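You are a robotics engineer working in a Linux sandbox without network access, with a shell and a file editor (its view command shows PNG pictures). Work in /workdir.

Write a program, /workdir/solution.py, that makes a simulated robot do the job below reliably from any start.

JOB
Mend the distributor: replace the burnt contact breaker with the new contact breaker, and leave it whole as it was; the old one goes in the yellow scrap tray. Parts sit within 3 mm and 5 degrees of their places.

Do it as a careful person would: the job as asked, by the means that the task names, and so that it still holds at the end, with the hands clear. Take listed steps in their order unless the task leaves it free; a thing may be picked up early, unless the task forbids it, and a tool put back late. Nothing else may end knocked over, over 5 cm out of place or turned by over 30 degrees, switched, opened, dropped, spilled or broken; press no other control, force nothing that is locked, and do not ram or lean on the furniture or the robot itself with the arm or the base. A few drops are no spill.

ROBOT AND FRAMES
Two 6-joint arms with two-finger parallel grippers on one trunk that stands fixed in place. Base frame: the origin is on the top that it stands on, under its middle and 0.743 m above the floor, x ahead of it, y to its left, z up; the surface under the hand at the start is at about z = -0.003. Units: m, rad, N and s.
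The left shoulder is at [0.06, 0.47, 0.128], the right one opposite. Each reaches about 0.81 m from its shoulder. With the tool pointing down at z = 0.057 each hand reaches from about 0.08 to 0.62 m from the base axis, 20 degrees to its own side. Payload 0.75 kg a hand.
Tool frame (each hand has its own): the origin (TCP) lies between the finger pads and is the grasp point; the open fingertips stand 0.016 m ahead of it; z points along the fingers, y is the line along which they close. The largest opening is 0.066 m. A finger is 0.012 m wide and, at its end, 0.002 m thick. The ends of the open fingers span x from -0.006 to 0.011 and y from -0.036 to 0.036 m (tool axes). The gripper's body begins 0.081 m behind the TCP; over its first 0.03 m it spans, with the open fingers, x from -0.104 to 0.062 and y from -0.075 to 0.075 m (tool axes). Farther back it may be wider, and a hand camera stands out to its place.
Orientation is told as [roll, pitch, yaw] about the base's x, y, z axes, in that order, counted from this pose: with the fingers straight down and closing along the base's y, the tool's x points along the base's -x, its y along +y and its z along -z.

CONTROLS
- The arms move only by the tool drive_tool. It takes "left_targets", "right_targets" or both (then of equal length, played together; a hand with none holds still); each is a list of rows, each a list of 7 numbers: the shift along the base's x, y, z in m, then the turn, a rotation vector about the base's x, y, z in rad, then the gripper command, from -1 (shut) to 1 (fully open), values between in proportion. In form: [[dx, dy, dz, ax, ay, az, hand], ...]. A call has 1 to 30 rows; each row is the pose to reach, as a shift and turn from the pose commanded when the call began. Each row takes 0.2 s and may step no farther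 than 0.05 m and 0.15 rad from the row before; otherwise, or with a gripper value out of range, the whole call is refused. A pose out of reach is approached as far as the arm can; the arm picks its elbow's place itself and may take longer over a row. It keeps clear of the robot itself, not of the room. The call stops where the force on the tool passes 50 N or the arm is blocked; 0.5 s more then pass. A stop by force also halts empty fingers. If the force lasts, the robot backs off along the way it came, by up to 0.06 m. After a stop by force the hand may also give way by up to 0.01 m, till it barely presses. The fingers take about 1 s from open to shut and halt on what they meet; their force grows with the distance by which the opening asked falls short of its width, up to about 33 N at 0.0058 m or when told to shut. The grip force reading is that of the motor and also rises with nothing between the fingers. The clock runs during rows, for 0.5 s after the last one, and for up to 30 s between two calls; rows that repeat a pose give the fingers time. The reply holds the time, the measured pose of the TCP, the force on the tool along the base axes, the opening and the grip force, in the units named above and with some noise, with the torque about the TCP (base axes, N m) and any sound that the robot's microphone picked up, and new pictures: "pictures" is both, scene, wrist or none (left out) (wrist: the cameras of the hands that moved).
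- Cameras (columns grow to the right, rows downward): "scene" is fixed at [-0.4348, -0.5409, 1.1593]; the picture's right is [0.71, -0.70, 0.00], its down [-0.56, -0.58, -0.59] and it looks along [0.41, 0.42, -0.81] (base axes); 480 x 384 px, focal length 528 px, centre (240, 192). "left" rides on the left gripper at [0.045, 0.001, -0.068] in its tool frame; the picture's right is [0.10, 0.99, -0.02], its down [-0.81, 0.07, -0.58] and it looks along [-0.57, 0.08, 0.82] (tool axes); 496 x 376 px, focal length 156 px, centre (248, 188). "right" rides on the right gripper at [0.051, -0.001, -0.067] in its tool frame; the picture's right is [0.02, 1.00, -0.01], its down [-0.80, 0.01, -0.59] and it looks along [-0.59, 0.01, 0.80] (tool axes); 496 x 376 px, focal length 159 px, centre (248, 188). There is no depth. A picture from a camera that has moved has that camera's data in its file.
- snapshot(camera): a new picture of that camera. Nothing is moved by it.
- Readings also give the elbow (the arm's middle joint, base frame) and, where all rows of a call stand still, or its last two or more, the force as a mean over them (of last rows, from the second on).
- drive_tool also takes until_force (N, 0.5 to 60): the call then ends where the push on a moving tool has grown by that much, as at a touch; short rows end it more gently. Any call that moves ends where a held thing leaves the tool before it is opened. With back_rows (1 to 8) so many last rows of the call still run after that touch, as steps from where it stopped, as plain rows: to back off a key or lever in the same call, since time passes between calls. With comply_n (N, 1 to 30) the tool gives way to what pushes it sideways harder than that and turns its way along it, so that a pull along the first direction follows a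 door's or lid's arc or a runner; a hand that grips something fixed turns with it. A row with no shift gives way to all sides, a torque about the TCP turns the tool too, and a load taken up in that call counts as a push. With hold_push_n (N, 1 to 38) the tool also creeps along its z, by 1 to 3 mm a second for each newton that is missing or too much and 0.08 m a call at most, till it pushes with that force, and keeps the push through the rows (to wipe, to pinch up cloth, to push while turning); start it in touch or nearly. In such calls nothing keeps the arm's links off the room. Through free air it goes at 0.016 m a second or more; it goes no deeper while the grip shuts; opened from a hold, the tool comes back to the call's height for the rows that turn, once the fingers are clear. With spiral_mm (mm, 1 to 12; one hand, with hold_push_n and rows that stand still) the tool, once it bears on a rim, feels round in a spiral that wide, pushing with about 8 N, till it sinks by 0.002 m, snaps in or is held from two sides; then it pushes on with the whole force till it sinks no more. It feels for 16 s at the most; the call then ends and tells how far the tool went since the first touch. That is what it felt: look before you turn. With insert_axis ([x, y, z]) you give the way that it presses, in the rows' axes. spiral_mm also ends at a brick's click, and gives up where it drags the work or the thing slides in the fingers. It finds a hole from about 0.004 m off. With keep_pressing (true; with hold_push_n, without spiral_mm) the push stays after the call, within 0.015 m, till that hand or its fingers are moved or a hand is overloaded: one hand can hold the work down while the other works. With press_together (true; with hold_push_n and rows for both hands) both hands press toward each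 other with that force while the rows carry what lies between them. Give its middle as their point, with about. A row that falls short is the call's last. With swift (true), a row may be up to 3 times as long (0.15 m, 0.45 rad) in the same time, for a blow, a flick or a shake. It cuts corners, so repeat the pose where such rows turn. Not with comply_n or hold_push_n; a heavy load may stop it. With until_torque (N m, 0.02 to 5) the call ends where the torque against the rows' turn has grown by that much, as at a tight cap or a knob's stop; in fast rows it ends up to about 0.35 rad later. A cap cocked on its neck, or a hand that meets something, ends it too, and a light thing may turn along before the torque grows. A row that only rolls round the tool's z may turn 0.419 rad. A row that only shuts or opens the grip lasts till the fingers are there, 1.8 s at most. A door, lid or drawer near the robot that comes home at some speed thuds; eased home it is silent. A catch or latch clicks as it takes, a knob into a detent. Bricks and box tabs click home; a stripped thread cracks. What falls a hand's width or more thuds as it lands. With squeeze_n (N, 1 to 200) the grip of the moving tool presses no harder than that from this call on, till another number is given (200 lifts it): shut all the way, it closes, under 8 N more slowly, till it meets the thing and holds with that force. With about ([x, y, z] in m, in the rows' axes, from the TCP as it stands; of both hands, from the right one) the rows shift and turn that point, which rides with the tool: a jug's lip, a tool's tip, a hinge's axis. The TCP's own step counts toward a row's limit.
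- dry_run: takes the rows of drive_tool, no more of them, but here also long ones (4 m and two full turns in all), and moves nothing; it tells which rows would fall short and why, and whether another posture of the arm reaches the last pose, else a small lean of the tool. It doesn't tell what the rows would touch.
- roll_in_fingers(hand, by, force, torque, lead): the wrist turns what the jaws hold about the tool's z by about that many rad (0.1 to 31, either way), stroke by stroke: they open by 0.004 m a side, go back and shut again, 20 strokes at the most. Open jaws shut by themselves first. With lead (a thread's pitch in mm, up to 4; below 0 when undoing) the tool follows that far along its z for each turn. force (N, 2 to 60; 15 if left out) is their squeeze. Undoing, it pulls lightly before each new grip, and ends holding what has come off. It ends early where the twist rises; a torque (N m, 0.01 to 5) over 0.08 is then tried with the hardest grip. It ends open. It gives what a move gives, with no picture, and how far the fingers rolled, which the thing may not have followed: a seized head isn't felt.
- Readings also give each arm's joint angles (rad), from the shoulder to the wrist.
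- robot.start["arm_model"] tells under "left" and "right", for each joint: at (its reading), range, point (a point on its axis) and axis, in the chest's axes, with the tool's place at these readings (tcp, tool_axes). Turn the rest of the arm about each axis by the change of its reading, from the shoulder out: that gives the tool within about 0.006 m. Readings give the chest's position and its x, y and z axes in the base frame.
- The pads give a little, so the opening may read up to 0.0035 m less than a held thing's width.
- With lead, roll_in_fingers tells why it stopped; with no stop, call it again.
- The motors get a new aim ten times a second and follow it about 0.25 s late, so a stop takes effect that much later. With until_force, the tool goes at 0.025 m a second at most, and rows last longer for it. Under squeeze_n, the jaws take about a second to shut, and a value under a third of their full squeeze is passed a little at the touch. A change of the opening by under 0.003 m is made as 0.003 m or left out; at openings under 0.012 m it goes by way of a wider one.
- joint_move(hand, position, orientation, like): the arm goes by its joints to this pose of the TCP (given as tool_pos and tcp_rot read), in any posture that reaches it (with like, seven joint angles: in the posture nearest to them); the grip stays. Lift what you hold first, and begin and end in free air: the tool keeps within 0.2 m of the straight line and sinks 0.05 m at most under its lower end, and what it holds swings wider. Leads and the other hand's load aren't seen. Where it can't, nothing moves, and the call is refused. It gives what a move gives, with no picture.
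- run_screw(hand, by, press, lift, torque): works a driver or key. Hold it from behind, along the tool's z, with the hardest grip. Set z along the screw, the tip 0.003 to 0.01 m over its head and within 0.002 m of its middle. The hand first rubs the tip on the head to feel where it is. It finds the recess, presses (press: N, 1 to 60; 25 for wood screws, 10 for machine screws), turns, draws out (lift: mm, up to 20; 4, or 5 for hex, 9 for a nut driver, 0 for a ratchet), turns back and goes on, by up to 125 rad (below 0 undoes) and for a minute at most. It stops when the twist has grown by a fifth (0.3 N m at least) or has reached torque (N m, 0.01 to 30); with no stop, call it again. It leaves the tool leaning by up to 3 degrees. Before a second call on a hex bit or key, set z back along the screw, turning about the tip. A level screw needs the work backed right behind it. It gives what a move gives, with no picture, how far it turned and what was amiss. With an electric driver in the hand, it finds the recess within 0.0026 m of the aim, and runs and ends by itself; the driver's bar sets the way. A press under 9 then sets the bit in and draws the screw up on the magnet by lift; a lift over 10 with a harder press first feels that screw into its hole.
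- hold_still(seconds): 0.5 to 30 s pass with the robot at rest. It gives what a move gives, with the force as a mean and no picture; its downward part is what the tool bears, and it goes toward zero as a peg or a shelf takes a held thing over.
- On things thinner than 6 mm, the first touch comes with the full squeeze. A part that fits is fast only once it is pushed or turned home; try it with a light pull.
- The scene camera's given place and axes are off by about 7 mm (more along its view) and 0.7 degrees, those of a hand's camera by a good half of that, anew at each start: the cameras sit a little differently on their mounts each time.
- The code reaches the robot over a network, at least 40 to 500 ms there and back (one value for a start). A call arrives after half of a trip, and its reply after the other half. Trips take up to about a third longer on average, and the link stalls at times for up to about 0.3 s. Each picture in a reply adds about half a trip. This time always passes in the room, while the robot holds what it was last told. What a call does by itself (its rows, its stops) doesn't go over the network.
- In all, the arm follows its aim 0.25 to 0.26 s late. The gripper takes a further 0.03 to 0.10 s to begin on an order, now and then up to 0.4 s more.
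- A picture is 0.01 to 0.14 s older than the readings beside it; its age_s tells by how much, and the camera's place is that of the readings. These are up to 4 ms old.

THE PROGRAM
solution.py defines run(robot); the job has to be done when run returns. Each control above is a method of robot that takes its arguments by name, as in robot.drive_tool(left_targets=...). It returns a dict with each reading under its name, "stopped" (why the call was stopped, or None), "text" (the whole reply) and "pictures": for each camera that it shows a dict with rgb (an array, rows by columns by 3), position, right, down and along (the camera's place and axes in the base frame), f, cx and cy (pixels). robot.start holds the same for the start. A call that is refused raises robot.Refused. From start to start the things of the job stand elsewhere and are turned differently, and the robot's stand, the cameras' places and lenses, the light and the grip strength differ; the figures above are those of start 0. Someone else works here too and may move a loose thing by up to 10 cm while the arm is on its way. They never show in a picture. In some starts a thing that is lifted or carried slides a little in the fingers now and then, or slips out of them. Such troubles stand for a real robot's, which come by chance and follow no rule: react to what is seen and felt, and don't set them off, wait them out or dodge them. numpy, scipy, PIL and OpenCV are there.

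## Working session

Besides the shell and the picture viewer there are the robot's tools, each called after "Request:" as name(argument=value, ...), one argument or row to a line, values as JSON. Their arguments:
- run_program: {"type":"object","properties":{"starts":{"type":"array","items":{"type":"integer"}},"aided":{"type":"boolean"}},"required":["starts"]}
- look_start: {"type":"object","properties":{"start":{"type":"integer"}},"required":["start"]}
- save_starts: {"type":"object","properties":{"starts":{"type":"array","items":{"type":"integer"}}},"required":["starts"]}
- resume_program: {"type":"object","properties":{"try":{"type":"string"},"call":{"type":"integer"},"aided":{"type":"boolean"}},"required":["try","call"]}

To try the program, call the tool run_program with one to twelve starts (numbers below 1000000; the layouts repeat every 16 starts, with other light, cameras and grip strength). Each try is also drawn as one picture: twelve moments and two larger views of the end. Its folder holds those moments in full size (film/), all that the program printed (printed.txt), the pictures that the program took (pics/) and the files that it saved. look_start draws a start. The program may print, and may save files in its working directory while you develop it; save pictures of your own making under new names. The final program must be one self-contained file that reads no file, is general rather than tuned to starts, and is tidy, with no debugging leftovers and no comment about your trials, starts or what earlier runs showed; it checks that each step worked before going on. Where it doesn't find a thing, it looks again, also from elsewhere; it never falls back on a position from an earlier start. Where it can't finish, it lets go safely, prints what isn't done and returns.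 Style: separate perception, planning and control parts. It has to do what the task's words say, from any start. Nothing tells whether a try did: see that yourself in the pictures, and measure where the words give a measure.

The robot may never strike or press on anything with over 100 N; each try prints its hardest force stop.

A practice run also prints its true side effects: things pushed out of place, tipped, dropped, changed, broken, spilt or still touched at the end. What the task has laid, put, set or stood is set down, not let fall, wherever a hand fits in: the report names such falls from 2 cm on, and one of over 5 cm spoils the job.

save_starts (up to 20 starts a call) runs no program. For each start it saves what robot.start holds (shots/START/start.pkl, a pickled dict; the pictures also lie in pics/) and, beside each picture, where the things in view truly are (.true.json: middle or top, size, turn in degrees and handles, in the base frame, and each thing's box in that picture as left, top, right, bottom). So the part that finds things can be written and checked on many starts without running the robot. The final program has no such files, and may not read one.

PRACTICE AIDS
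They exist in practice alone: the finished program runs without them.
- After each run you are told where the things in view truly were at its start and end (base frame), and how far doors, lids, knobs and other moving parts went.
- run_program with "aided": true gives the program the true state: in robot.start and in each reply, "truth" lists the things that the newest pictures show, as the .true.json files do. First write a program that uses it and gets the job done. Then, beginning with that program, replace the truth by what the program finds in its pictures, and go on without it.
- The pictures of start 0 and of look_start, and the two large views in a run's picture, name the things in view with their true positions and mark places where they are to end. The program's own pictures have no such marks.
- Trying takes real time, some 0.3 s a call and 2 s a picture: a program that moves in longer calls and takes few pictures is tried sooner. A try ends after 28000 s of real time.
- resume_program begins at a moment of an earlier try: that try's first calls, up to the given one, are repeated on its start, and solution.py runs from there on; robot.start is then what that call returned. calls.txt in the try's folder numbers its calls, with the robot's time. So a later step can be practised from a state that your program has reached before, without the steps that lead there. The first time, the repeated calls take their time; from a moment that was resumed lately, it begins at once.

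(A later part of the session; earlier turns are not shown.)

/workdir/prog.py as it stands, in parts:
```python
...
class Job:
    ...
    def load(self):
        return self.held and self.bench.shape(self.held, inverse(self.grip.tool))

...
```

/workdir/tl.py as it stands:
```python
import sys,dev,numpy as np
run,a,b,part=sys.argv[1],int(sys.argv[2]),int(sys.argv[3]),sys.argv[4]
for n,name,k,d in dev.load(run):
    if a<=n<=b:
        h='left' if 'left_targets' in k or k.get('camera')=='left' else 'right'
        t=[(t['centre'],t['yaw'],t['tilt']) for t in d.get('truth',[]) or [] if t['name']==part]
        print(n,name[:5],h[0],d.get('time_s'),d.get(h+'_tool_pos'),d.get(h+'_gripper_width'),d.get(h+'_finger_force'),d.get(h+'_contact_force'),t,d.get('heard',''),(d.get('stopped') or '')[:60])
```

Request:
run_program(
  starts=[19,21,23,25],
  aided=true,
)

```text
start 19: the program ran to its end; ended at 2119 s after 1038 calls; force stops 0; side effects: ds rotor is still touched; picture: runs/030_start19/film.png
truly, at the start (base frame, m): contact breaker middle [0.018, -0.106, 0.007], turned -134.0 degrees; distributor cap middle [0.12, -0.028, 0.134], turned -89.0 degrees; yellow scrap tray top [0.166, -0.285, 0.002], turned -95.0 degrees; scrap tray middle [0.166, -0.285, 0.01], turned -95.0 degrees
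truly, at the end (base frame, m): dust shield middle [0.121, -0.028, 0.108], turned -116.0 degrees; rotor arm middle [0.194, 0.02, 0.026], turned 72.0 degrees; distributor cap middle [0.115, 0.273, 0.04], turned -90.0 degrees; burnt contact breaker middle [0.166, -0.28, 0.011], turned -30.0 degrees; yellow scrap tray top [0.166, -0.285, 0.002], turned -95.0 degrees; distributor leaflet middle [0.305, 0.076, 0.136], turned -86.0 degrees; scrap tray middle [0.166, -0.285, 0.01], turned -95.0 degrees; mainshaft leaflet middle [0.553, -0.057, 0.136], turned 88.0 degrees
#411 new breaker: dropped on purpose; trying again | #719 dust shield: dropped on purpose; trying again | #900 rotor arm: dropped on purpose; trying again | #1037 Stopped: there is no place to put the rotor arm. Not done: put the rotor arm back, put the cap back, see that the burnt breaker is still in the tray. | #1038 The hands are not clear: there is no place to put the rotor arm. calls 1038 t 2118 real 1806 s

start 21: the program ran to its end; ended at 2503 s after 1336 calls; force stops 0; side effects: none; picture: runs/030_start21/film.png
truly, at the start (base frame, m): contact breaker middle [0.208, -0.047, 0.008], turned 27.0 degrees; distributor cap middle [0.135, 0.011, 0.144], turned -86.0 degrees; yellow scrap tray top [0.193, -0.262, 0.003], turned -93.0 degrees; scrap tray middle [0.193, -0.262, 0.012], turned -93.0 degrees; distributor leaflet middle [0.345, -0.002, 0.128], turned -88.0 degrees
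truly, at the end (base frame, m): distributor cap middle [0.135, 0.011, 0.144], turned -87.0 degrees; burnt contact breaker middle [0.192, -0.257, 0.013], turned -30.0 degrees; yellow scrap tray top [0.193, -0.262, 0.003], turned -93.0 degrees; scrap tray middle [0.193, -0.262, 0.012], turned -93.0 degrees
#190 rotor arm: dropped on purpose; trying again | #379 dust shield: dropped on purpose; trying again | #825 rotor arm: dropped on purpose; trying again | #1026 cap: dropped on purpose; trying again | #1156 cap: dropped on purpose; trying again | #1335 The distributor is mended. calls 1336 t 2503 real 1990 s

start 23: the program ran to its end; ended at 764 s after 330 calls; force stops 0; side effects: none; picture: runs/030_start23/film.png
truly, at the start (base frame, m): contact breaker middle [0.171, 0.11, 0.003], turned -116.0 degrees; distributor cap middle [0.096, 0.056, 0.13], turned -90.0 degrees; yellow scrap tray top [0.131, -0.111, -0.001], turned -3.0 degrees; distributor leaflet middle [0.314, -0.004, 0.126], turned -91.0 degrees; mainshaft leaflet middle [0.532, 0.053, 0.126], turned 90.0 degrees
truly, at the end (base frame, m): contact breaker middle [0.155, 0.065, 0.003], turned -162.0 degrees; dust shield middle [0.096, 0.056, 0.104], turned -90.0 degrees; rotor arm middle [0.095, 0.051, 0.13], turned -90.0 degrees; distributor cap middle [0.201, 0.117, 0.028], turned 128.0 degrees; yellow scrap tray top [0.131, -0.111, -0.001], turned -3.0 degrees; scrap tray middle [0.131, -0.111, 0.007], turned -3.0 degrees
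#117 cap: dropped on purpose; trying again | #248 cap: the left arm stopped in row 5 (left hand): the held thing left the tool; the commanded pose is now the measured one; trying again | #328 Stopped: no hand gets at the cap. Not done: take off the cap, take off the rotor arm, take off the dust shield, put the burnt breaker in the tray, fit the new breaker, put the dust shield back, put the rotor arm back, put the cap back, see that the burnt breaker is still in the tray. calls 330 t 764 real 650 s

start 25: the program ran to its end; ended at 1837 s after 769 calls; force stops 1, the hardest at 60 N; side effects: none; picture: runs/030_start25/film.png
truly, at the start (base frame, m): contact breaker middle [0.185, 0.156, 0.004], turned -152.0 degrees; distributor cap middle [0.112, 0.074, 0.125], turned -95.0 degrees; yellow scrap tray top [0.06, -0.13, -0.001], turned 177.0 degrees; distributor leaflet middle [0.325, -0.002, 0.129], turned -94.0 degrees
truly, at the end (base frame, m): contact breaker middle [0.153, 0.186, 0.004], turned -146.0 degrees; dust shield middle [0.053, 0.279, 0.006], turned -118.0 degrees; rotor arm middle [0.099, 0.215, 0.005], turned -91.0 degrees; distributor cap middle [0.198, 0.405, 0.035], turned -16.0 degrees; burnt contact breaker middle [0.058, -0.13, 0.008], turned -1.0 degrees; yellow scrap tray top [0.058, -0.131, -0.001], turned 177.0 degrees; scrap tray middle [0.058, -0.131, 0.008], turned 177.0 degrees
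#427 new breaker: dropped on purpose; trying again | #503 new breaker: the left arm stopped in row 4 (left hand): the force on the tool passed its limit at 60 N (the readings are from after the stop); the commanded pose is now the measured one; trying again | #604 new breaker: the cap is not where it should be; trying again | #768 Stopped: the cap is nowhere to be seen. Not done: fit the new breaker, put the dust shield back, put the rotor arm back, put the cap back, see that the burnt breaker is still in the tray. calls 769 t 1837 real 1529 s
```

```bash
cd /workdir; ./lg 030_start25 415 770 f | grep -v "settle\|-> True dir\|has_moved.*False" | awk '!/travel/ || (substr($1,2)>484 && substr($1,2)<520) || (substr($1,2)<435)' | cut -c1-230
```

```text
#422   in hand: moved [0.12 0.21 0.16] [ 0.01 -0.24 -0.16] score 2.00 [185.79 156.74  13.31] yaw -151.2 tilt 0.6 TRUE [186.00 156.00  13.00] yaw -151.0 tilt 0 w 25.5
#422   choose_way GOAL [100.73  74.13 106.54] yaw -14 lean 1 cpu 0.1
#426 DROP new breaker mid [169.54 184.30  71.01] yaw -71 lean 0
#427 !!!! new breaker: dropped on purpose; trying again
#428    grip 34.0 -> 34.5 {}
#429    travel l [196.79 304.75 309.25] yaw -31 lean 16 miss [-1.38  1.49 -0.68]
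#430    grip 66.0 -> 66.0 {}
#432    travel l [158.62 204.86 312.89] yaw 27 lean 17 miss [ 0.15 -0.68  1.47]
#434    travel l [200.34 106.45 313.50] yaw 4 lean 19 miss [-0.69 -0.47  0.26]
#478   suspects new breaker 24 views [[113, 74, 88], [218, 252, -5], [232, 302, -5], [158, 192, -5]] TRUE [153.00 186.00  -5.00] yaw -146.0 tilt 0
#486    travel l [147.94  54.44 151.77] yaw 150 lean 0 miss [ 0.99 -0.06  1.55]
#487   fallen new breaker 4 views [126.79  80.88  91.38] yaw 94.2 tilt 101.3 c [125.48  73.01  89.25] score 0.48 cpu 41
#487   measure new breaker False [112.68  74.10  87.94] yaw -151.2 tilt 0.0 TRUE [153.00 186.00  -5.00] yaw -146.0 tilt 0
#488    travel l [197.58 103.36 151.77] yaw 150 lean 0 miss [0.50 1.16 0.12]
#489    travel l [218.62 252.34  59.03] yaw 150 lean 0 miss [ -2.69 -14.88  13.90]
#491    travel l [249.17 292.75 119.03] yaw 150 lean 0 miss [ 0.95  4.95 -4.94]
#492    travel l [268.62 338.94  59.03] yaw -120 lean 0 miss [ 1.43  2.83 -2.43]
#494    travel l [218.62 252.34 142.03] yaw -30 lean 0 miss [-0.23  0.83 -0.02]
#495    travel l [218.62 252.34  82.03] yaw -30 lean 0 miss [-1.15  1.49 -2.79]
#497    travel l [218.62 252.34 107.03] yaw -30 lean 0 miss [-0.74 -0.94 -0.94]
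#498    travel l [211.81 206.02 107.03] yaw 90 lean 0 miss [0.09 2.03 0.08]
#499    travel l [218.62 152.34  82.03] yaw 90 lean 0 miss [0.29 0.36 0.30]
#500   fallen new breaker 4 views [222.74 242.37  36.21] yaw 17.5 tilt 137.1 c [223.11 248.10  30.27] score 0.72 cpu 46
#500   measure new breaker False [218.00 252.00  -4.79] yaw -151.2 tilt 0.0 TRUE [153.00 186.00  -5.00] yaw -146.0 tilt 0
#501    travel l [191.81 206.02 142.03] yaw 90 lean 0 miss [-0.88  0.11 -1.50]
#502    travel l [252.62 267.70 119.03] yaw 120 lean 0 miss [ 1.23  2.44 -0.97]
   #503 t=1010.5 drive_tool: stops so far: 1, the hardest at 60 N | stopped in row 4 (left hand): the force on the tool passed its limit at 60 N (the readings are from after the stop); the commanded pose is now the measured one
#503 !!!! new breaker: the left arm stopped in row 4 (left hand): the force on the tool passed its limit at 60 N (the readings are from after the stop); the commanded pose is now the measured one; trying again
   #504 t=1017.3 drive_tool: stops so far: 1, the hardest at 60 N
   #505 t=1019.1 drive_tool: stops so far: 1, the hardest at 60 N
#505    travel l [196.79 304.75 309.25] yaw -31 lean 16 miss [ 1.47 -1.31  5.66]
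   #507 t=1023.3 drive_tool: stops so far: 1, the hardest at 60 N
#507    travel l [158.62 204.86 312.89] yaw 27 lean 17 miss [ 2.36 -3.60  1.44]
   #509 t=1026.3 drive_tool: stops so far: 1, the hardest at 60 N
#509    travel l [200.34 106.45 313.50] yaw 4 lean 19 miss [-0.29 -0.35  2.00]
   #511 t=1030.7 drive_tool: stops so far: 1, the hardest at 60 N
#511    travel l [141.84  85.43 283.43] yaw -45 lean 25 miss [ 0.49 -0.49  1.37]
   #513 t=1034.5 drive_tool: stops so far: 1, the hardest at 60 N
#513    travel l [119.70 144.79 262.79] yaw -89 lean 1 miss [ 1.78 -1.37 -0.26]
   #515 t=1038.7 drive_tool: stops so far: 1, the hardest at 60 N
#515    travel l [148.99 125.10 254.96] yaw -140 lean 13 miss [1.26 0.16 0.28]
   #517 t=1043.8 drive_tool: stops so far: 1, the hardest at 60 N
#517    travel l [141.76  55.01 244.74] yaw -66 lean 12 miss [ 1.20 -1.54  1.04]
   #519 t=1048.6 drive_tool: stops so far: 1, the hardest at 60 N
#519    travel l [132.47  47.71 242.47] yaw 2 lean 18 miss [-1.18  0.63  1.72]
   #521 t=1053.0 drive_tool: stops so far: 1, the hardest at 60 N
   #523 t=1057.0 drive_tool: stops so far: 1, the hardest at 60 N
   #525 t=1061.0 drive_tool: stops so far: 1, the hardest at 60 N
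   #527 t=1064.2 drive_tool: stops so far: 1, the hardest at 60 N
   #529 t=1067.4 drive_tool: stops so far: 1, the hardest at 60 N
   #530 t=1070.4 drive_tool: stops so far: 1, the hardest at 60 N
   #532 t=1074.6 drive_tool: stops so far: 1, the hardest at 60 N
   #534 t=1077.6 drive_tool: stops so far: 1, the hardest at 60 N
   #536 t=1082.1 drive_tool: stops so far: 1, the hardest at 60 N
   #538 t=1085.9 drive_tool: stops so far: 1, the hardest at 60 N
   #540 t=1090.3 drive_tool: stops so far: 1, the hardest at 60 N
   #542 t=1095.3 drive_tool: stops so far: 1, the hardest at 60 N
   #544 t=1100.1 drive_tool: stops so far: 1, the hardest at 60 N
   #546 t=1104.5 drive_tool: stops so far: 1, the hardest at 60 N
   #548 t=1108.5 drive_tool: stops so far: 1, the hardest at 60 N
   #550 t=1112.6 drive_tool: stops so far: 1, the hardest at 60 N
   #552 t=1115.8 drive_tool: stops so far: 1, the hardest at 60 N
#553   suspects new breaker 24 views [[113, 74, 88], [218, 244, -5], [158, 190, -5], [240, 284, -5]] TRUE [153.00 186.00  -5.00] yaw -146.0 tilt 0
   #554 t=1120.0 drive_tool: stops so far: 1, the hardest at 60 N
   #555 t=1124.8 drive_tool: stops so far: 1, the hardest at 60 N
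   #557 t=1130.2 drive_tool: stops so far: 1, the hardest at 60 N
   #559 t=1134.9 drive_tool: stops so far: 1, the hardest at 60 N
   #561 t=1139.9 drive_tool: stops so far: 1, the hardest at 60 N
#562   fallen new breaker 4 views [126.90  81.27  91.69] yaw 93.8 tilt 102.6 c [125.35  73.49  89.39] score 0.45 cpu 37
#562   measure new breaker False [112.68  74.10  87.94] yaw -151.2 tilt 0.0 TRUE [153.00 186.00  -5.00] yaw -146.0 tilt 0
   #563 t=1172.5 drive_tool: stops so far: 1, the hardest at 60 N
   #564 t=1175.0 drive_tool: stops so far: 1, the hardest at 60 N
   #566 t=1180.4 drive_tool: stops so far: 1, the hardest at 60 N
   #567 t=1182.1 drive_tool: stops so far: 1, the hardest at 60 N
   #569 t=1186.9 drive_tool: stops so far: 1, the hardest at 60 N
   #570 t=1188.9 drive_tool: stops so far: 1, the hardest at 60 N
   #572 t=1191.5 drive_tool: stops so far: 1, the hardest at 60 N
   #573 t=1198.2 drive_tool: stops so far: 1, the hardest at 60 N
   #574 t=1199.4 drive_tool: stops so far: 1, the hardest at 60 N
   #575 t=1201.1 drive_tool: stops so far: 1, the hardest at 60 N
#576   fallen new breaker 4 views [251.36 269.77  21.12] yaw -90.9 tilt 121.2 c [251.08 276.44  16.26] score -0.34 cpu 44
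#576   measure new breaker False [218.00 244.00  -4.79] yaw -151.2 tilt 0.0 TRUE [153.00 186.00  -5.00] yaw -146.0 tilt 0
   #577 t=1234.1 drive_tool: stops so far: 1, the hardest at 60 N
   #579 t=1236.8 drive_tool: stops so far: 1, the hardest at 60 N
   #580 t=1241.8 drive_tool: stops so far: 1, the hardest at 60 N
   #582 t=1246.0 drive_tool: stops so far: 1, the hardest at 60 N
   #583 t=1248.1 drive_tool: stops so far: 1, the hardest at 60 N
   #585 t=1254.7 drive_tool: stops so far: 1, the hardest at 60 N
#586   fallen new breaker 4 views [152.31 187.50  -4.31] yaw -145.4 tilt 0.0 c [152.89 187.90   3.91] score 2.38 cpu 41
#586   measure new breaker True [152.31 187.50  -4.31] yaw -145.4 tilt 0.0 TRUE [153.00 186.00  -5.00] yaw -146.0 tilt 0
   #587 t=1287.8 drive_tool: stops so far: 1, the hardest at 60 N
   #589 t=1293.3 drive_tool: stops so far: 1, the hardest at 60 N
   #590 t=1294.9 drive_tool: stops so far: 1, the hardest at 60 N
   #592 t=1298.2 drive_tool: stops so far: 1, the hardest at 60 N
   #593 t=1302.8 drive_tool: stops so far: 1, the hardest at 60 N
   #595 t=1305.5 drive_tool: stops so far: 1, the hardest at 60 N
   #596 t=1309.9 drive_tool: stops so far: 1, the hardest at 60 N
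#597   fallen new breaker 4 views [152.25 187.74  -4.13] yaw -145.3 tilt 0.0 c [152.83 188.14   4.10] score 2.42 cpu 41
#597   measure new breaker True [152.25 187.74  -4.13] yaw -145.3 tilt 0.0 TRUE [153.00 186.00  -5.00] yaw -146.0 tilt 0
#597   has_moved cap True TRUE [198.00 405.00  -5.00] yaw -16.0 tilt 0
#597   seems_gone cap TRUE [198.00 405.00  -5.00] yaw -16.0 tilt 0
   #598 t=1344.3 drive_tool: stops so far: 1, the hardest at 60 N
   #600 t=1347.0 drive_tool: stops so far: 1, the hardest at 60 N
   #601 t=1352.9 drive_tool: stops so far: 1, the hardest at 60 N
   #603 t=1359.3 drive_tool: stops so far: 1, the hardest at 60 N
#604   measure cap False [171.60 275.00  -4.79] yaw -90.0 tilt 0.0 TRUE [198.00 405.00  -5.00] yaw -16.0 tilt 0
#604 !!!! new breaker: the cap is not where it should be; trying again
   #605 t=1367.7 drive_tool: stops so far: 1, the hardest at 60 N
   #606 t=1369.7 drive_tool: stops so far: 1, the hardest at 60 N
   #608 t=1373.9 drive_tool: stops so far: 1, the hardest at 60 N
   #610 t=1376.8 drive_tool: stops so far: 1, the hardest at 60 N
   #612 t=1381.3 drive_tool: stops so far: 1, the hardest at 60 N
   #614 t=1385.1 drive_tool: stops so far: 1, the hardest at 60 N
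   #616 t=1389.3 drive_tool: stops so far: 1, the hardest at 60 N
   #618 t=1394.3 drive_tool: stops so far: 1, the hardest at 60 N
   #620 t=1399.2 drive_tool: stops so far: 1, the hardest at 60 N
   #622 t=1403.5 drive_tool: stops so far: 1, the hardest at 60 N
   #624 t=1407.5 drive_tool: stops so far: 1, the hardest at 60 N
   #626 t=1411.6 drive_tool: stops so far: 1, the hardest at 60 N
   #628 t=1414.8 drive_tool: stops so far: 1, the hardest at 60 N
   #630 t=1418.0 drive_tool: stops so far: 1, the hardest at 60 N
   #631 t=1420.9 drive_tool: stops so far: 1, the hardest at 60 N
   #633 t=1425.2 drive_tool: stops so far: 1, the hardest at 60 N
   #635 t=1428.2 drive_tool: stops so far: 1, the hardest at 60 N
   #637 t=1432.6 drive_tool: stops so far: 1, the hardest at 60 N
   #639 t=1436.4 drive_tool: stops so far: 1, the hardest at 60 N
   #641 t=1440.6 drive_tool: stops so far: 1, the hardest at 60 N
   #643 t=1445.6 drive_tool: stops so far: 1, the hardest at 60 N
   #645 t=1450.4 drive_tool: stops so far: 1, the hardest at 60 N
   #647 t=1454.8 drive_tool: stops so far: 1, the hardest at 60 N
   #649 t=1458.8 drive_tool: stops so far: 1, the hardest at 60 N
   #651 t=1462.8 drive_tool: stops so far: 1, the hardest at 60 N
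   #653 t=1466.0 drive_tool: stops so far: 1, the hardest at 60 N
#654   suspects cap 24 views [[194, 372, -5], [110, 10, -5], [140, 200, -5]] TRUE [198.00 405.00  -5.00] yaw -16.0 tilt 0
   #655 t=1470.3 drive_tool: stops so far: 1, the hardest at 60 N
   #656 t=1476.1 drive_tool: stops so far: 1, the hardest at 60 N
   #658 t=1478.6 drive_tool: stops so far: 1, the hardest at 60 N
   #659 t=1485.3 drive_tool: stops so far: 1, the hardest at 60 N
   #660 t=1486.6 drive_tool: stops so far: 1, the hardest at 60 N
   #662 t=1493.5 drive_tool: stops so far: 1, the hardest at 60 N
#663   measure cap False [194.00 372.00  -4.79] yaw -90.0 tilt 0.0 TRUE [198.00 405.00  -5.00] yaw -16.0 tilt 0
   #664 t=1499.3 drive_tool: stops so far: 1, the hardest at 60 N
   #665 t=1501.9 drive_tool: stops so far: 1, the hardest at 60 N
   #667 t=1508.6 drive_tool: stops so far: 1, the hardest at 60 N
   #668 t=1510.2 drive_tool: stops so far: 1, the hardest at 60 N
   #670 t=1512.4 drive_tool: stops so far: 1, the hardest at 60 N
   #671 t=1518.2 drive_tool: stops so far: 1, the hardest at 60 N
#672   measure cap False [110.00  10.00  -4.79] yaw -90.0 tilt 0.0 TRUE [198.00 405.00  -5.00] yaw -16.0 tilt 0
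   #673 t=1522.9 drive_tool: stops so far: 1, the hardest at 60 N
   #674 t=1524.6 drive_tool: stops so far: 1, the hardest at 60 N
   #676 t=1527.2 drive_tool: stops so far: 1, the hardest at 60 N
   #677 t=1533.5 drive_tool: stops so far: 1, the hardest at 60 N
   #679 t=1540.2 drive_tool: stops so far: 1, the hardest at 60 N
   #680 t=1542.1 drive_tool: stops so far: 1, the hardest at 60 N
#681   measure cap False [140.00 200.00  -4.79] yaw -90.0 tilt 0.0 TRUE [198.00 405.00  -5.00] yaw -16.0 tilt 0
   #682 t=1550.6 drive_tool: stops so far: 1, the hardest at 60 N
   #683 t=1552.3 drive_tool: stops so far: 1, the hardest at 60 N
   #685 t=1556.5 drive_tool: stops so far: 1, the hardest at 60 N
   #687 t=1559.5 drive_tool: stops so far: 1, the hardest at 60 N
   #689 t=1563.9 drive_tool: stops so far: 1, the hardest at 60 N
   #691 t=1567.7 drive_tool: stops so far: 1, the hardest at 60 N
   #693 t=1571.9 drive_tool: stops so far: 1, the hardest at 60 N
   #695 t=1576.9 drive_tool: stops so far: 1, the hardest at 60 N
   #697 t=1581.7 drive_tool: stops so far: 1, the hardest at 60 N
   #699 t=1586.1 drive_tool: stops so far: 1, the hardest at 60 N
   #701 t=1590.1 drive_tool: stops so far: 1, the hardest at 60 N
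   #703 t=1594.1 drive_tool: stops so far: 1, the hardest at 60 N
   #705 t=1597.3 drive_tool: stops so far: 1, the hardest at 60 N
   #707 t=1600.5 drive_tool: stops so far: 1, the hardest at 60 N
   #708 t=1603.5 drive_tool: stops so far: 1, the hardest at 60 N
   #710 t=1607.8 drive_tool: stops so far: 1, the hardest at 60 N
   #712 t=1610.8 drive_tool: stops so far: 1, the hardest at 60 N
   #714 t=1615.2 drive_tool: stops so far: 1, the hardest at 60 N
   #716 t=1619.0 drive_tool: stops so far: 1, the hardest at 60 N
   #718 t=1623.2 drive_tool: stops so far: 1, the hardest at 60 N
   #720 t=1628.2 drive_tool: stops so far: 1, the hardest at 60 N
   #722 t=1633.0 drive_tool: stops so far: 1, the hardest at 60 N
   #724 t=1637.4 drive_tool: stops so far: 1, the hardest at 60 N
   #726 t=1641.4 drive_tool: stops so far: 1, the hardest at 60 N
   #728 t=1645.4 drive_tool: stops so far: 1, the hardest at 60 N
   #730 t=1648.7 drive_tool: stops so far: 1, the hardest at 60 N
#731   suspects cap 24 views [[113, 74, 85], [194, 370, -5], [110, 10, -5], [140, 200, -5]] TRUE [198.00 405.00  -5.00] yaw -16.0 tilt 0
   #732 t=1653.0 drive_tool: stops so far: 1, the hardest at 60 N
   #733 t=1659.0 drive_tool: stops so far: 1, the hardest at 60 N
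   #735 t=1664.0 drive_tool: stops so far: 1, the hardest at 60 N
   #737 t=1668.6 drive_tool: stops so far: 1, the hardest at 60 N
   #739 t=1674.2 drive_tool: stops so far: 1, the hardest at 60 N
#740   fallen cap 4 views [190.32  69.43 128.92] yaw 84.0 tilt 117.5 c [156.55  78.96 110.65] score -2.04 cpu 26
#740   measure cap False [112.68  74.10  84.61] yaw -90.0 tilt 0.0 TRUE [198.00 405.00  -5.00] yaw -16.0 tilt 0
   #741 t=1704.9 drive_tool: stops so far: 1, the hardest at 60 N
   #743 t=1710.1 drive_tool: stops so far: 1, the hardest at 60 N
   #745 t=1716.2 drive_tool: stops so far: 1, the hardest at 60 N
   #747 t=1721.8 drive_tool: stops so far: 1, the hardest at 60 N
#748   fallen cap 4 views [195.38 405.32  -2.63] yaw -105.1 tilt 0.0 c [195.38 405.32  36.93] score 2.51 cpu 17
#748   measure cap False [194.00 370.00  -4.79] yaw -90.0 tilt 0.0 TRUE [198.00 405.00  -5.00] yaw -16.0 tilt 0
   #749 t=1742.8 drive_tool: stops so far: 1, the hardest at 60 N
   #750 t=1744.8 drive_tool: stops so far: 1, the hardest at 60 N
   #752 t=1747.4 drive_tool: stops so far: 1, the hardest at 60 N
   #753 t=1750.8 drive_tool: stops so far: 1, the hardest at 60 N
   #755 t=1753.2 drive_tool: stops so far: 1, the hardest at 60 N
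   #756 t=1756.8 drive_tool: stops so far: 1, the hardest at 60 N
   #758 t=1763.7 drive_tool: stops so far: 1, the hardest at 60 N
   #759 t=1765.6 drive_tool: stops so far: 1, the hardest at 60 N
#760   fallen cap 4 views [137.28  55.01  41.47] yaw 89.2 tilt 113.7 c [101.47  60.43  25.55] score 0.22 cpu 19
#760   measure cap False [110.00  10.00  -4.79] yaw -90.0 tilt 0.0 TRUE [198.00 405.00  -5.00] yaw -16.0 tilt 0
   #761 t=1788.4 drive_tool: stops so far: 1, the hardest at 60 N
   #763 t=1795.0 drive_tool: stops so far: 1, the hardest at 60 N
   #765 t=1800.1 drive_tool: stops so far: 1, the hardest at 60 N
   #767 t=1804.3 drive_tool: stops so far: 1, the hardest at 60 N
#768   fallen cap 4 views [107.75  90.51  39.93] yaw -111.4 tilt 110.5 c [118.39 126.00  26.06] score -1.19 cpu 27
#768   measure cap False [140.00 200.00  -4.79] yaw -90.0 tilt 0.0 TRUE [198.00 405.00  -5.00] yaw -16.0 tilt 0
#768 !!!! Stopped: the cap is nowhere to be seen. Not done: fit the new breaker, put the dust shield back, put the rotor arm back, put the cap back, see that the burnt breaker is still in the tray.
   #769 t=1836.8 drive_tool: stops so far: 1, the hardest at 60 N
```

```bash
cd /workdir && ./lg 030_start19 899 1040 | cut -c1-230; echo; ./lg 030_start23 114 330 | cut -c1-230
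```

```text
#899   in hand: moved [ 0.05 -0.03 -0.12] [ 0.10 -0.13  0.11] score 1.37 [123.56 -24.99 151.46] yaw -89.4 tilt 0.7 TRUE [123.00 -34.00 153.00] yaw -89.0 tilt 0 w 22.8
#899 DROP rotor arm entry [123.89 -28.76 169.54] yaw -89 lean 0
#900 !!!! rotor arm: dropped on purpose; trying again
#901    grip 31.1 -> 30.7 {}
#908    grip 66.0 -> 65.8 {}
#956   suspects rotor arm 24 views [[121, -26, 121], [190, 24, -2], [132, 220, -2], [154, 90, -2], [130, 52, -2]] TRUE [193.00  23.00  -9.00] yaw 73.0 tilt 90
#964   fallen rotor arm 4 views [ 75.86 -48.20 130.52] yaw -115.8 tilt 113.0 c [ 75.47 -55.89 121.15] score -0.68 cpu 36
#964   measure rotor arm False [121.03 -25.96 121.06] yaw -89.5 tilt 0.0 TRUE [193.00  23.00  -9.00] yaw 73.0 tilt 90
#979   fallen rotor arm 4 views [182.02  22.33   9.32] yaw -23.2 tilt 91.6 c [193.74  24.45   7.04] score 2.05 cpu 29
#979   measure rotor arm True [182.02  22.33   9.32] yaw -23.2 tilt 91.6 TRUE [193.00  23.00  -9.00] yaw 73.0 tilt 90
#992   fallen rotor arm 4 views [182.18  22.39   8.92] yaw -22.6 tilt 91.3 c [193.92  24.41   6.68] score 2.03 cpu 27
#992   measure rotor arm True [182.18  22.39   8.92] yaw -22.6 tilt 91.3 TRUE [193.00  23.00  -9.00] yaw 73.0 tilt 90
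#992   choose_grip rotor arm L w 31.5 [194.26  24.03  19.32] yaw -167 lean 16 cpu 4.7
#993    grip 46.1 -> 45.8 {}
#1028    creep l -> False dir [ 0.04 -0.37 -0.93] miss [-0.56 -0.32  1.00] [-0.09 -0.02 -0.12] 11.8/4 9.0/3 5.3/4 2.8/4 0.9/3 0.9/7 0.8/10 0.8/11
#1029    grip 0.0 -> 31.4 {'squeeze_n': 200}
#1037   in hand: moved [-0.03 -0.37 -3.23] [ 4.83 -5.12  2.69] score 0.71 [184.30  12.36  32.06] yaw -44.4 tilt 104.9 TRUE [194.00  20.00   9.00] yaw 72.0 tilt 90 w 31.4
#1037 !!!! Stopped: there is no place to put the rotor arm. Not done: put the rotor arm back, put the cap back, see that the burnt breaker is still in the tray.
#1038   in hand: moved [ 0.12 -0.02 -0.15] [-0.01 -0.00  0.32] score 0.69 [184.41  12.45  32.19] yaw -44.5 tilt 104.8 TRUE [194.00  20.00   9.00] yaw 72.0 tilt 90 w 31.4
#1038 !!!! The hands are not clear: there is no place to put the rotor arm.

#116 DROP cap mid [132.92 189.39 151.40] yaw -78 lean 0
   #117 t=226.3 drive_tool: heard: thud
#117 !!!! cap: dropped on purpose; trying again
#118    grip 66.0 -> 65.9 {}
#167   suspects cap 24 views [[97, 56, 89], [170, 104, -5]] TRUE [189.00  99.00 -28.00] yaw 117.0 tilt 111
#176   fallen cap 4 views [144.98 128.67 128.74] yaw -62.4 tilt 110.1 c [164.09  94.64 114.46] score -0.98 cpu 26
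#176   measure cap False [96.94 55.72 89.24] yaw -77.7 tilt 0.0 TRUE [189.00  99.00 -28.00] yaw 117.0 tilt 111
#186   fallen cap 4 views [162.84 124.07  42.83] yaw -47.1 tilt 110.4 c [190.46  96.59  28.36] score 2.51 cpu 22
#186   measure cap True [162.84 124.07  42.83] yaw -47.1 tilt 110.4 TRUE [189.00  99.00 -28.00] yaw 117.0 tilt 111
#197   fallen cap 4 views [162.98 124.29  42.95] yaw -47.0 tilt 110.7 c [190.63  96.94  28.28] score 2.53 cpu 20
#197   measure cap True [162.98 124.29  42.95] yaw -47.0 tilt 110.7 TRUE [189.00  99.00 -28.00] yaw 117.0 tilt 111
#197   choose_grip cap L w 54.2 [199.07  83.94  31.51] yaw 127 lean 30 cpu 2.8
#224    grip 0.0 -> 57.7 {'squeeze_n': 200}
#234   in hand: moved [ 0.02 -0.13  0.50] [-0.32 -0.15  0.04] score 1.18 [163.90 123.84  60.34] yaw -47.0 tilt 110.6 TRUE [189.00  99.00 -10.00] yaw 121.0 tilt 111 w 57.7
   #248 t=518.7 drive_tool: stopped in row 5 (left hand): the held thing left the tool; the commanded pose is now the measured one
#248 !!!! cap: the left arm stopped in row 5 (left hand): the held thing left the tool; the commanded pose is now the measured one; trying again
#249    grip 66.0 -> 65.5 {}
#299   suspects cap 24 views [[97, 56, 89], [180, 126, -5], [108, -2, -5]] TRUE [201.00 117.00 -29.00] yaw 128.0 tilt 111
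#308   fallen cap 4 views [138.35 110.09 125.40] yaw 32.0 tilt 98.0 c [177.53 122.69 119.63] score -1.23 cpu 26
#308   measure cap False [96.94 55.72 89.24] yaw -46.6 tilt 0.0 TRUE [201.00 117.00 -29.00] yaw 128.0 tilt 111
#316   fallen cap 4 views [192.95 151.91  41.38] yaw -72.6 tilt 108.5 c [203.73 114.01  28.16] score 2.59 cpu 19
#316   measure cap True [192.95 151.91  41.38] yaw -72.6 tilt 108.5 TRUE [201.00 117.00 -29.00] yaw 128.0 tilt 111
#328   fallen cap 4 views [192.81 152.40  43.11] yaw -72.7 tilt 111.0 c [203.26 115.04  28.20] score 2.56 cpu 18
#328   measure cap True [192.81 152.40  43.11] yaw -72.7 tilt 111.0 TRUE [201.00 117.00 -29.00] yaw 128.0 tilt 111
#328 !!!! Stopped: no hand gets at the cap. Not done: take off the cap, take off the rotor arm, take off the dust shield, put the burnt breaker in the tray, fit the new breaker, put the dust shield back, put the rotor arm back, pu
```

```bash
cd /workdir && sed -i "s/    if not full and re.search/    if re.search(r'hardest at \\\\d+ N\$',l.rstrip()): continue\n    if not full and re.search/" lg && cat > tt.py <<'EOF'
"""truth changes of a part: RUN name"""
import sys,dev,numpy as np
last={}
for n,name,k,d in dev.load(sys.argv[1]):
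    for t in d.get('truth') or []:
        if t['name'] in sys.argv[2:]:
            c=np.array(t['centre'])
            if t['name'] not in last or np.linalg.norm(c-last[t['name']][0])>.008: print(n,'(last seen %s)'%(last.get(t['name'],[0,0])[1]),t['name'],(c*1000).round(),t.get('yaw'),t.get('tilt')); last[t['name']]=[c,n]
            last[t['name']][1]=n
EOF
python tt.py 030_start25 'distributor cap'; python tt.py 030_start23 'distributor cap' 'contact breaker'; ./lg 030_start23 224 250 f | cut -c1-200; python tl.py 030_start23 233 249 'distributor cap' | cut -c1-200
```

```text
0 (last seen 0) distributor cap [112.  74. 125.] -95.0 0
99 (last seen 98) distributor cap [113.  73. 140.] -95.0 0
101 (last seen 100) distributor cap [113.  73. 154.] -95.0 0
104 (last seen 103) distributor cap [112.  74. 162.] -94.0 0
106 (last seen 105) distributor cap [112.  76. 170.] -95.0 0
108 (last seen 107) distributor cap [112.  73. 178.] -94.0 0
112 (last seen 111) distributor cap [112.  75. 187.] -95.0 0
115 (last seen 114) distributor cap [127. 132. 216.] -95.0 0
116 (last seen 115) distributor cap [173. 273.  52.] -91.0 1
119 (last seen 118) distributor cap [173. 275.  41.] -91.0 1
386 (last seen 385) distributor cap [238. 276.  35.] -89.0 0
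491 (last seen 490) distributor cap [243. 264.  35.] -77.0 0
566 (last seen 565) distributor cap [198. 405.  35.] -16.0 0
0 (last seen 0) contact breaker [171. 110.   3.] -116.0 0
0 (last seen 0) distributor cap [ 96.  56. 130.] -90.0 0
98 (last seen 97) distributor cap [ 96.  56. 140.] -90.0 0
100 (last seen 99) distributor cap [ 96.  56. 151.] -91.0 0
102 (last seen 101) distributor cap [ 96.  56. 162.] -90.0 0
105 (last seen 104) distributor cap [ 96.  57. 173.] -91.0 0
109 (last seen 108) distributor cap [ 96.  58. 183.] -91.0 0
112 (last seen 111) distributor cap [ 94.  57. 192.] -90.0 0
115 (last seen 114) distributor cap [112. 115. 220.] -90.0 0
116 (last seen 115) distributor cap [129. 194. 140.] -77.0 0
117 (last seen 116) contact breaker [157.  66.   3.] -161.0 0
117 (last seen 116) distributor cap [190. 100.  28.] 122.0 111
118 (last seen 117) distributor cap [197. 107.  29.] 166.0 110
119 (last seen 118) distributor cap [189.  99.  28.] 117.0 111
229 (last seen 228) distributor cap [190. 100.  36.] 120.0 112
231 (last seen 230) distributor cap [190.  97.  44.] 121.0 110
236 (last seen 235) distributor cap [190. 101.  54.] 120.0 111
238 (last seen 237) distributor cap [193.  96.  65.] 120.0 111
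240 (last seen 239) distributor cap [196.  96.  73.] 121.0 111
243 (last seen 242) distributor cap [197.  93.  83.] 121.0 111
246 (last seen 245) distributor cap [198.  92.  91.] 120.0 111
248 (last seen 247) distributor cap [208. 120.  29.] 154.0 108
249 (last seen 248) distributor cap [196. 115.  28.] 105.0 111
#224    grip 0.0 -> 57.7 {'squeeze_n': 200}
#225    relax l clicked False -0.0/1 side [0.00 0.00]
#233    creep l -> True dir [-0.00 -0.00  1.00] miss [-0.20 -1.66 -0.35] [-0.42  0.17 -0.12] 16.9/4 14.4/4 14.1/6 10.4/5 6.0/5 2.0/3 1.3/4 0.3/3
#234   in hand: moved [ 0.02 -0.13  0.50] [-0.32 -0.15  0.04] score 1.18 [163.90 123.84  60.34] yaw -47.0 tilt 110.6 TRUE [189.00  99.00 -10.00] yaw 121.0 tilt 111 w 57.7
#234   choose_way LYING [139.25 275.10  32.41] yaw 0 lean 20 cpu 0.5
#247    creep l -> True dir [ 0.20 -0.16  0.97] miss [-0.57  0.19  1.00] [ 0.02 -0.06  0.06] 47.7/5 42.3/6 37.0/6 30.9/6 24.7/5 21.9/5 17.0/5 15.3/5 11.8/6 9.5/5 6.9/5 4.1/4 -0.8/5
   #248 t=518.7 drive_tool: stopped in row 5 (left hand): the held thing left the tool; the commanded pose is now the measured one
#248 !!!! cap: the left arm stopped in row 5 (left hand): the held thing left the tool; the commanded pose is now the measured one; trying again
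#249    grip 66.0 -> 65.5 {}
233 drive l 498.9 [0.2035, 0.0921, 0.05] 0.0577 33.1 [2.7, -7.9, -3.2] [([0.189, 0.099, 0.045], 121.0, 111)]  
234 snaps l None None None None None [([0.189, 0.099, 0.045], 121.0, 111)]  
235 drive l 502.6 [0.2031, 0.0956, 0.0536] 0.0577 32.8 [0.7, -0.4, -5.5] [([0.189, 0.102, 0.049], 120.0, 111)]  
236 drive l 503.8 [0.2038, 0.0942, 0.0588] 0.0577 32.7 [0.4, -0.1, -6.2] [([0.19, 0.101, 0.054], 120.0, 111)]  
237 drive l 505.0 [0.2055, 0.0916, 0.0634] 0.0577 32.7 [-0.6, 0.9, -5.7] [([0.191, 0.098, 0.059], 120.0, 111)]  
238 drive l 506.2 [0.2068, 0.0898, 0.0691] 0.0577 32.5 [0.3, -0.1, -5.8] [([0.193, 0.096, 0.065], 120.0, 111)]  
239 drive l 507.4 [0.2087, 0.0896, 0.0751] 0.0577 32.4 [1.0, 0.7, -5.3] [([0.195, 0.096, 0.071], 121.0, 111)]  
240 drive l 508.5 [0.2095, 0.0891, 0.0778] 0.0577 33.0 [-0.7, -0.8, -5.6] [([0.196, 0.096, 0.073], 121.0, 111)]  
241 drive l 509.7 [0.21, 0.0869, 0.0823] 0.0577 33.0 [-0.9, 1.0, -4.5] [([0.196, 0.093, 0.078], 121.0, 111)]  
242 drive l 510.8 [0.211, 0.0876, 0.084] 0.0577 32.8 [0.2, -0.5, -5.7] [([0.197, 0.094, 0.08], 121.0, 111)]  
243 drive l 512.0 [0.2112, 0.086, 0.0873] 0.0577 33.1 [-1.4, 0.6, -5.4] [([0.197, 0.093, 0.083], 121.0, 111)]  
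244 drive l 513.1 [0.2121, 0.086, 0.0895] 0.0577 32.8 [0.3, -0.9, -5.2] [([0.198, 0.093, 0.085], 120.0, 111)]  
245 drive l 514.3 [0.2121, 0.0861, 0.0922] 0.0577 32.5 [0.8, 0.5, -5.4] [([0.198, 0.093, 0.088], 120.0, 111)]  
246 drive l 515.4 [0.2123, 0.0856, 0.095] 0.0577 33.4 [-1.1, -0.8, -4.2] [([0.198, 0.092, 0.091], 120.0, 111)]  
247 drive l 516.6 [0.2128, 0.0841, 0.0997] 0.0577 33.1 [0.5, 0.5, -4.7] [([0.199, 0.091, 0.095], 120.0, 111)]  
248 drive l 518.7 [0.2113, 0.14, 0.1189] 0.0 23.8 [0.1, -0.8, 0.7] [([0.208, 0.12, 0.029], 154.0, 108)]  stopped in row 5 (left hand): the held thing left the tool; 
249 drive l 520.8 [0.2112, 0.14, 0.1189] 0.0655 0.1 [0.1, -1.6, 0.9] [([0.196, 0.115, 0.028], 105.0, 111)]  
```

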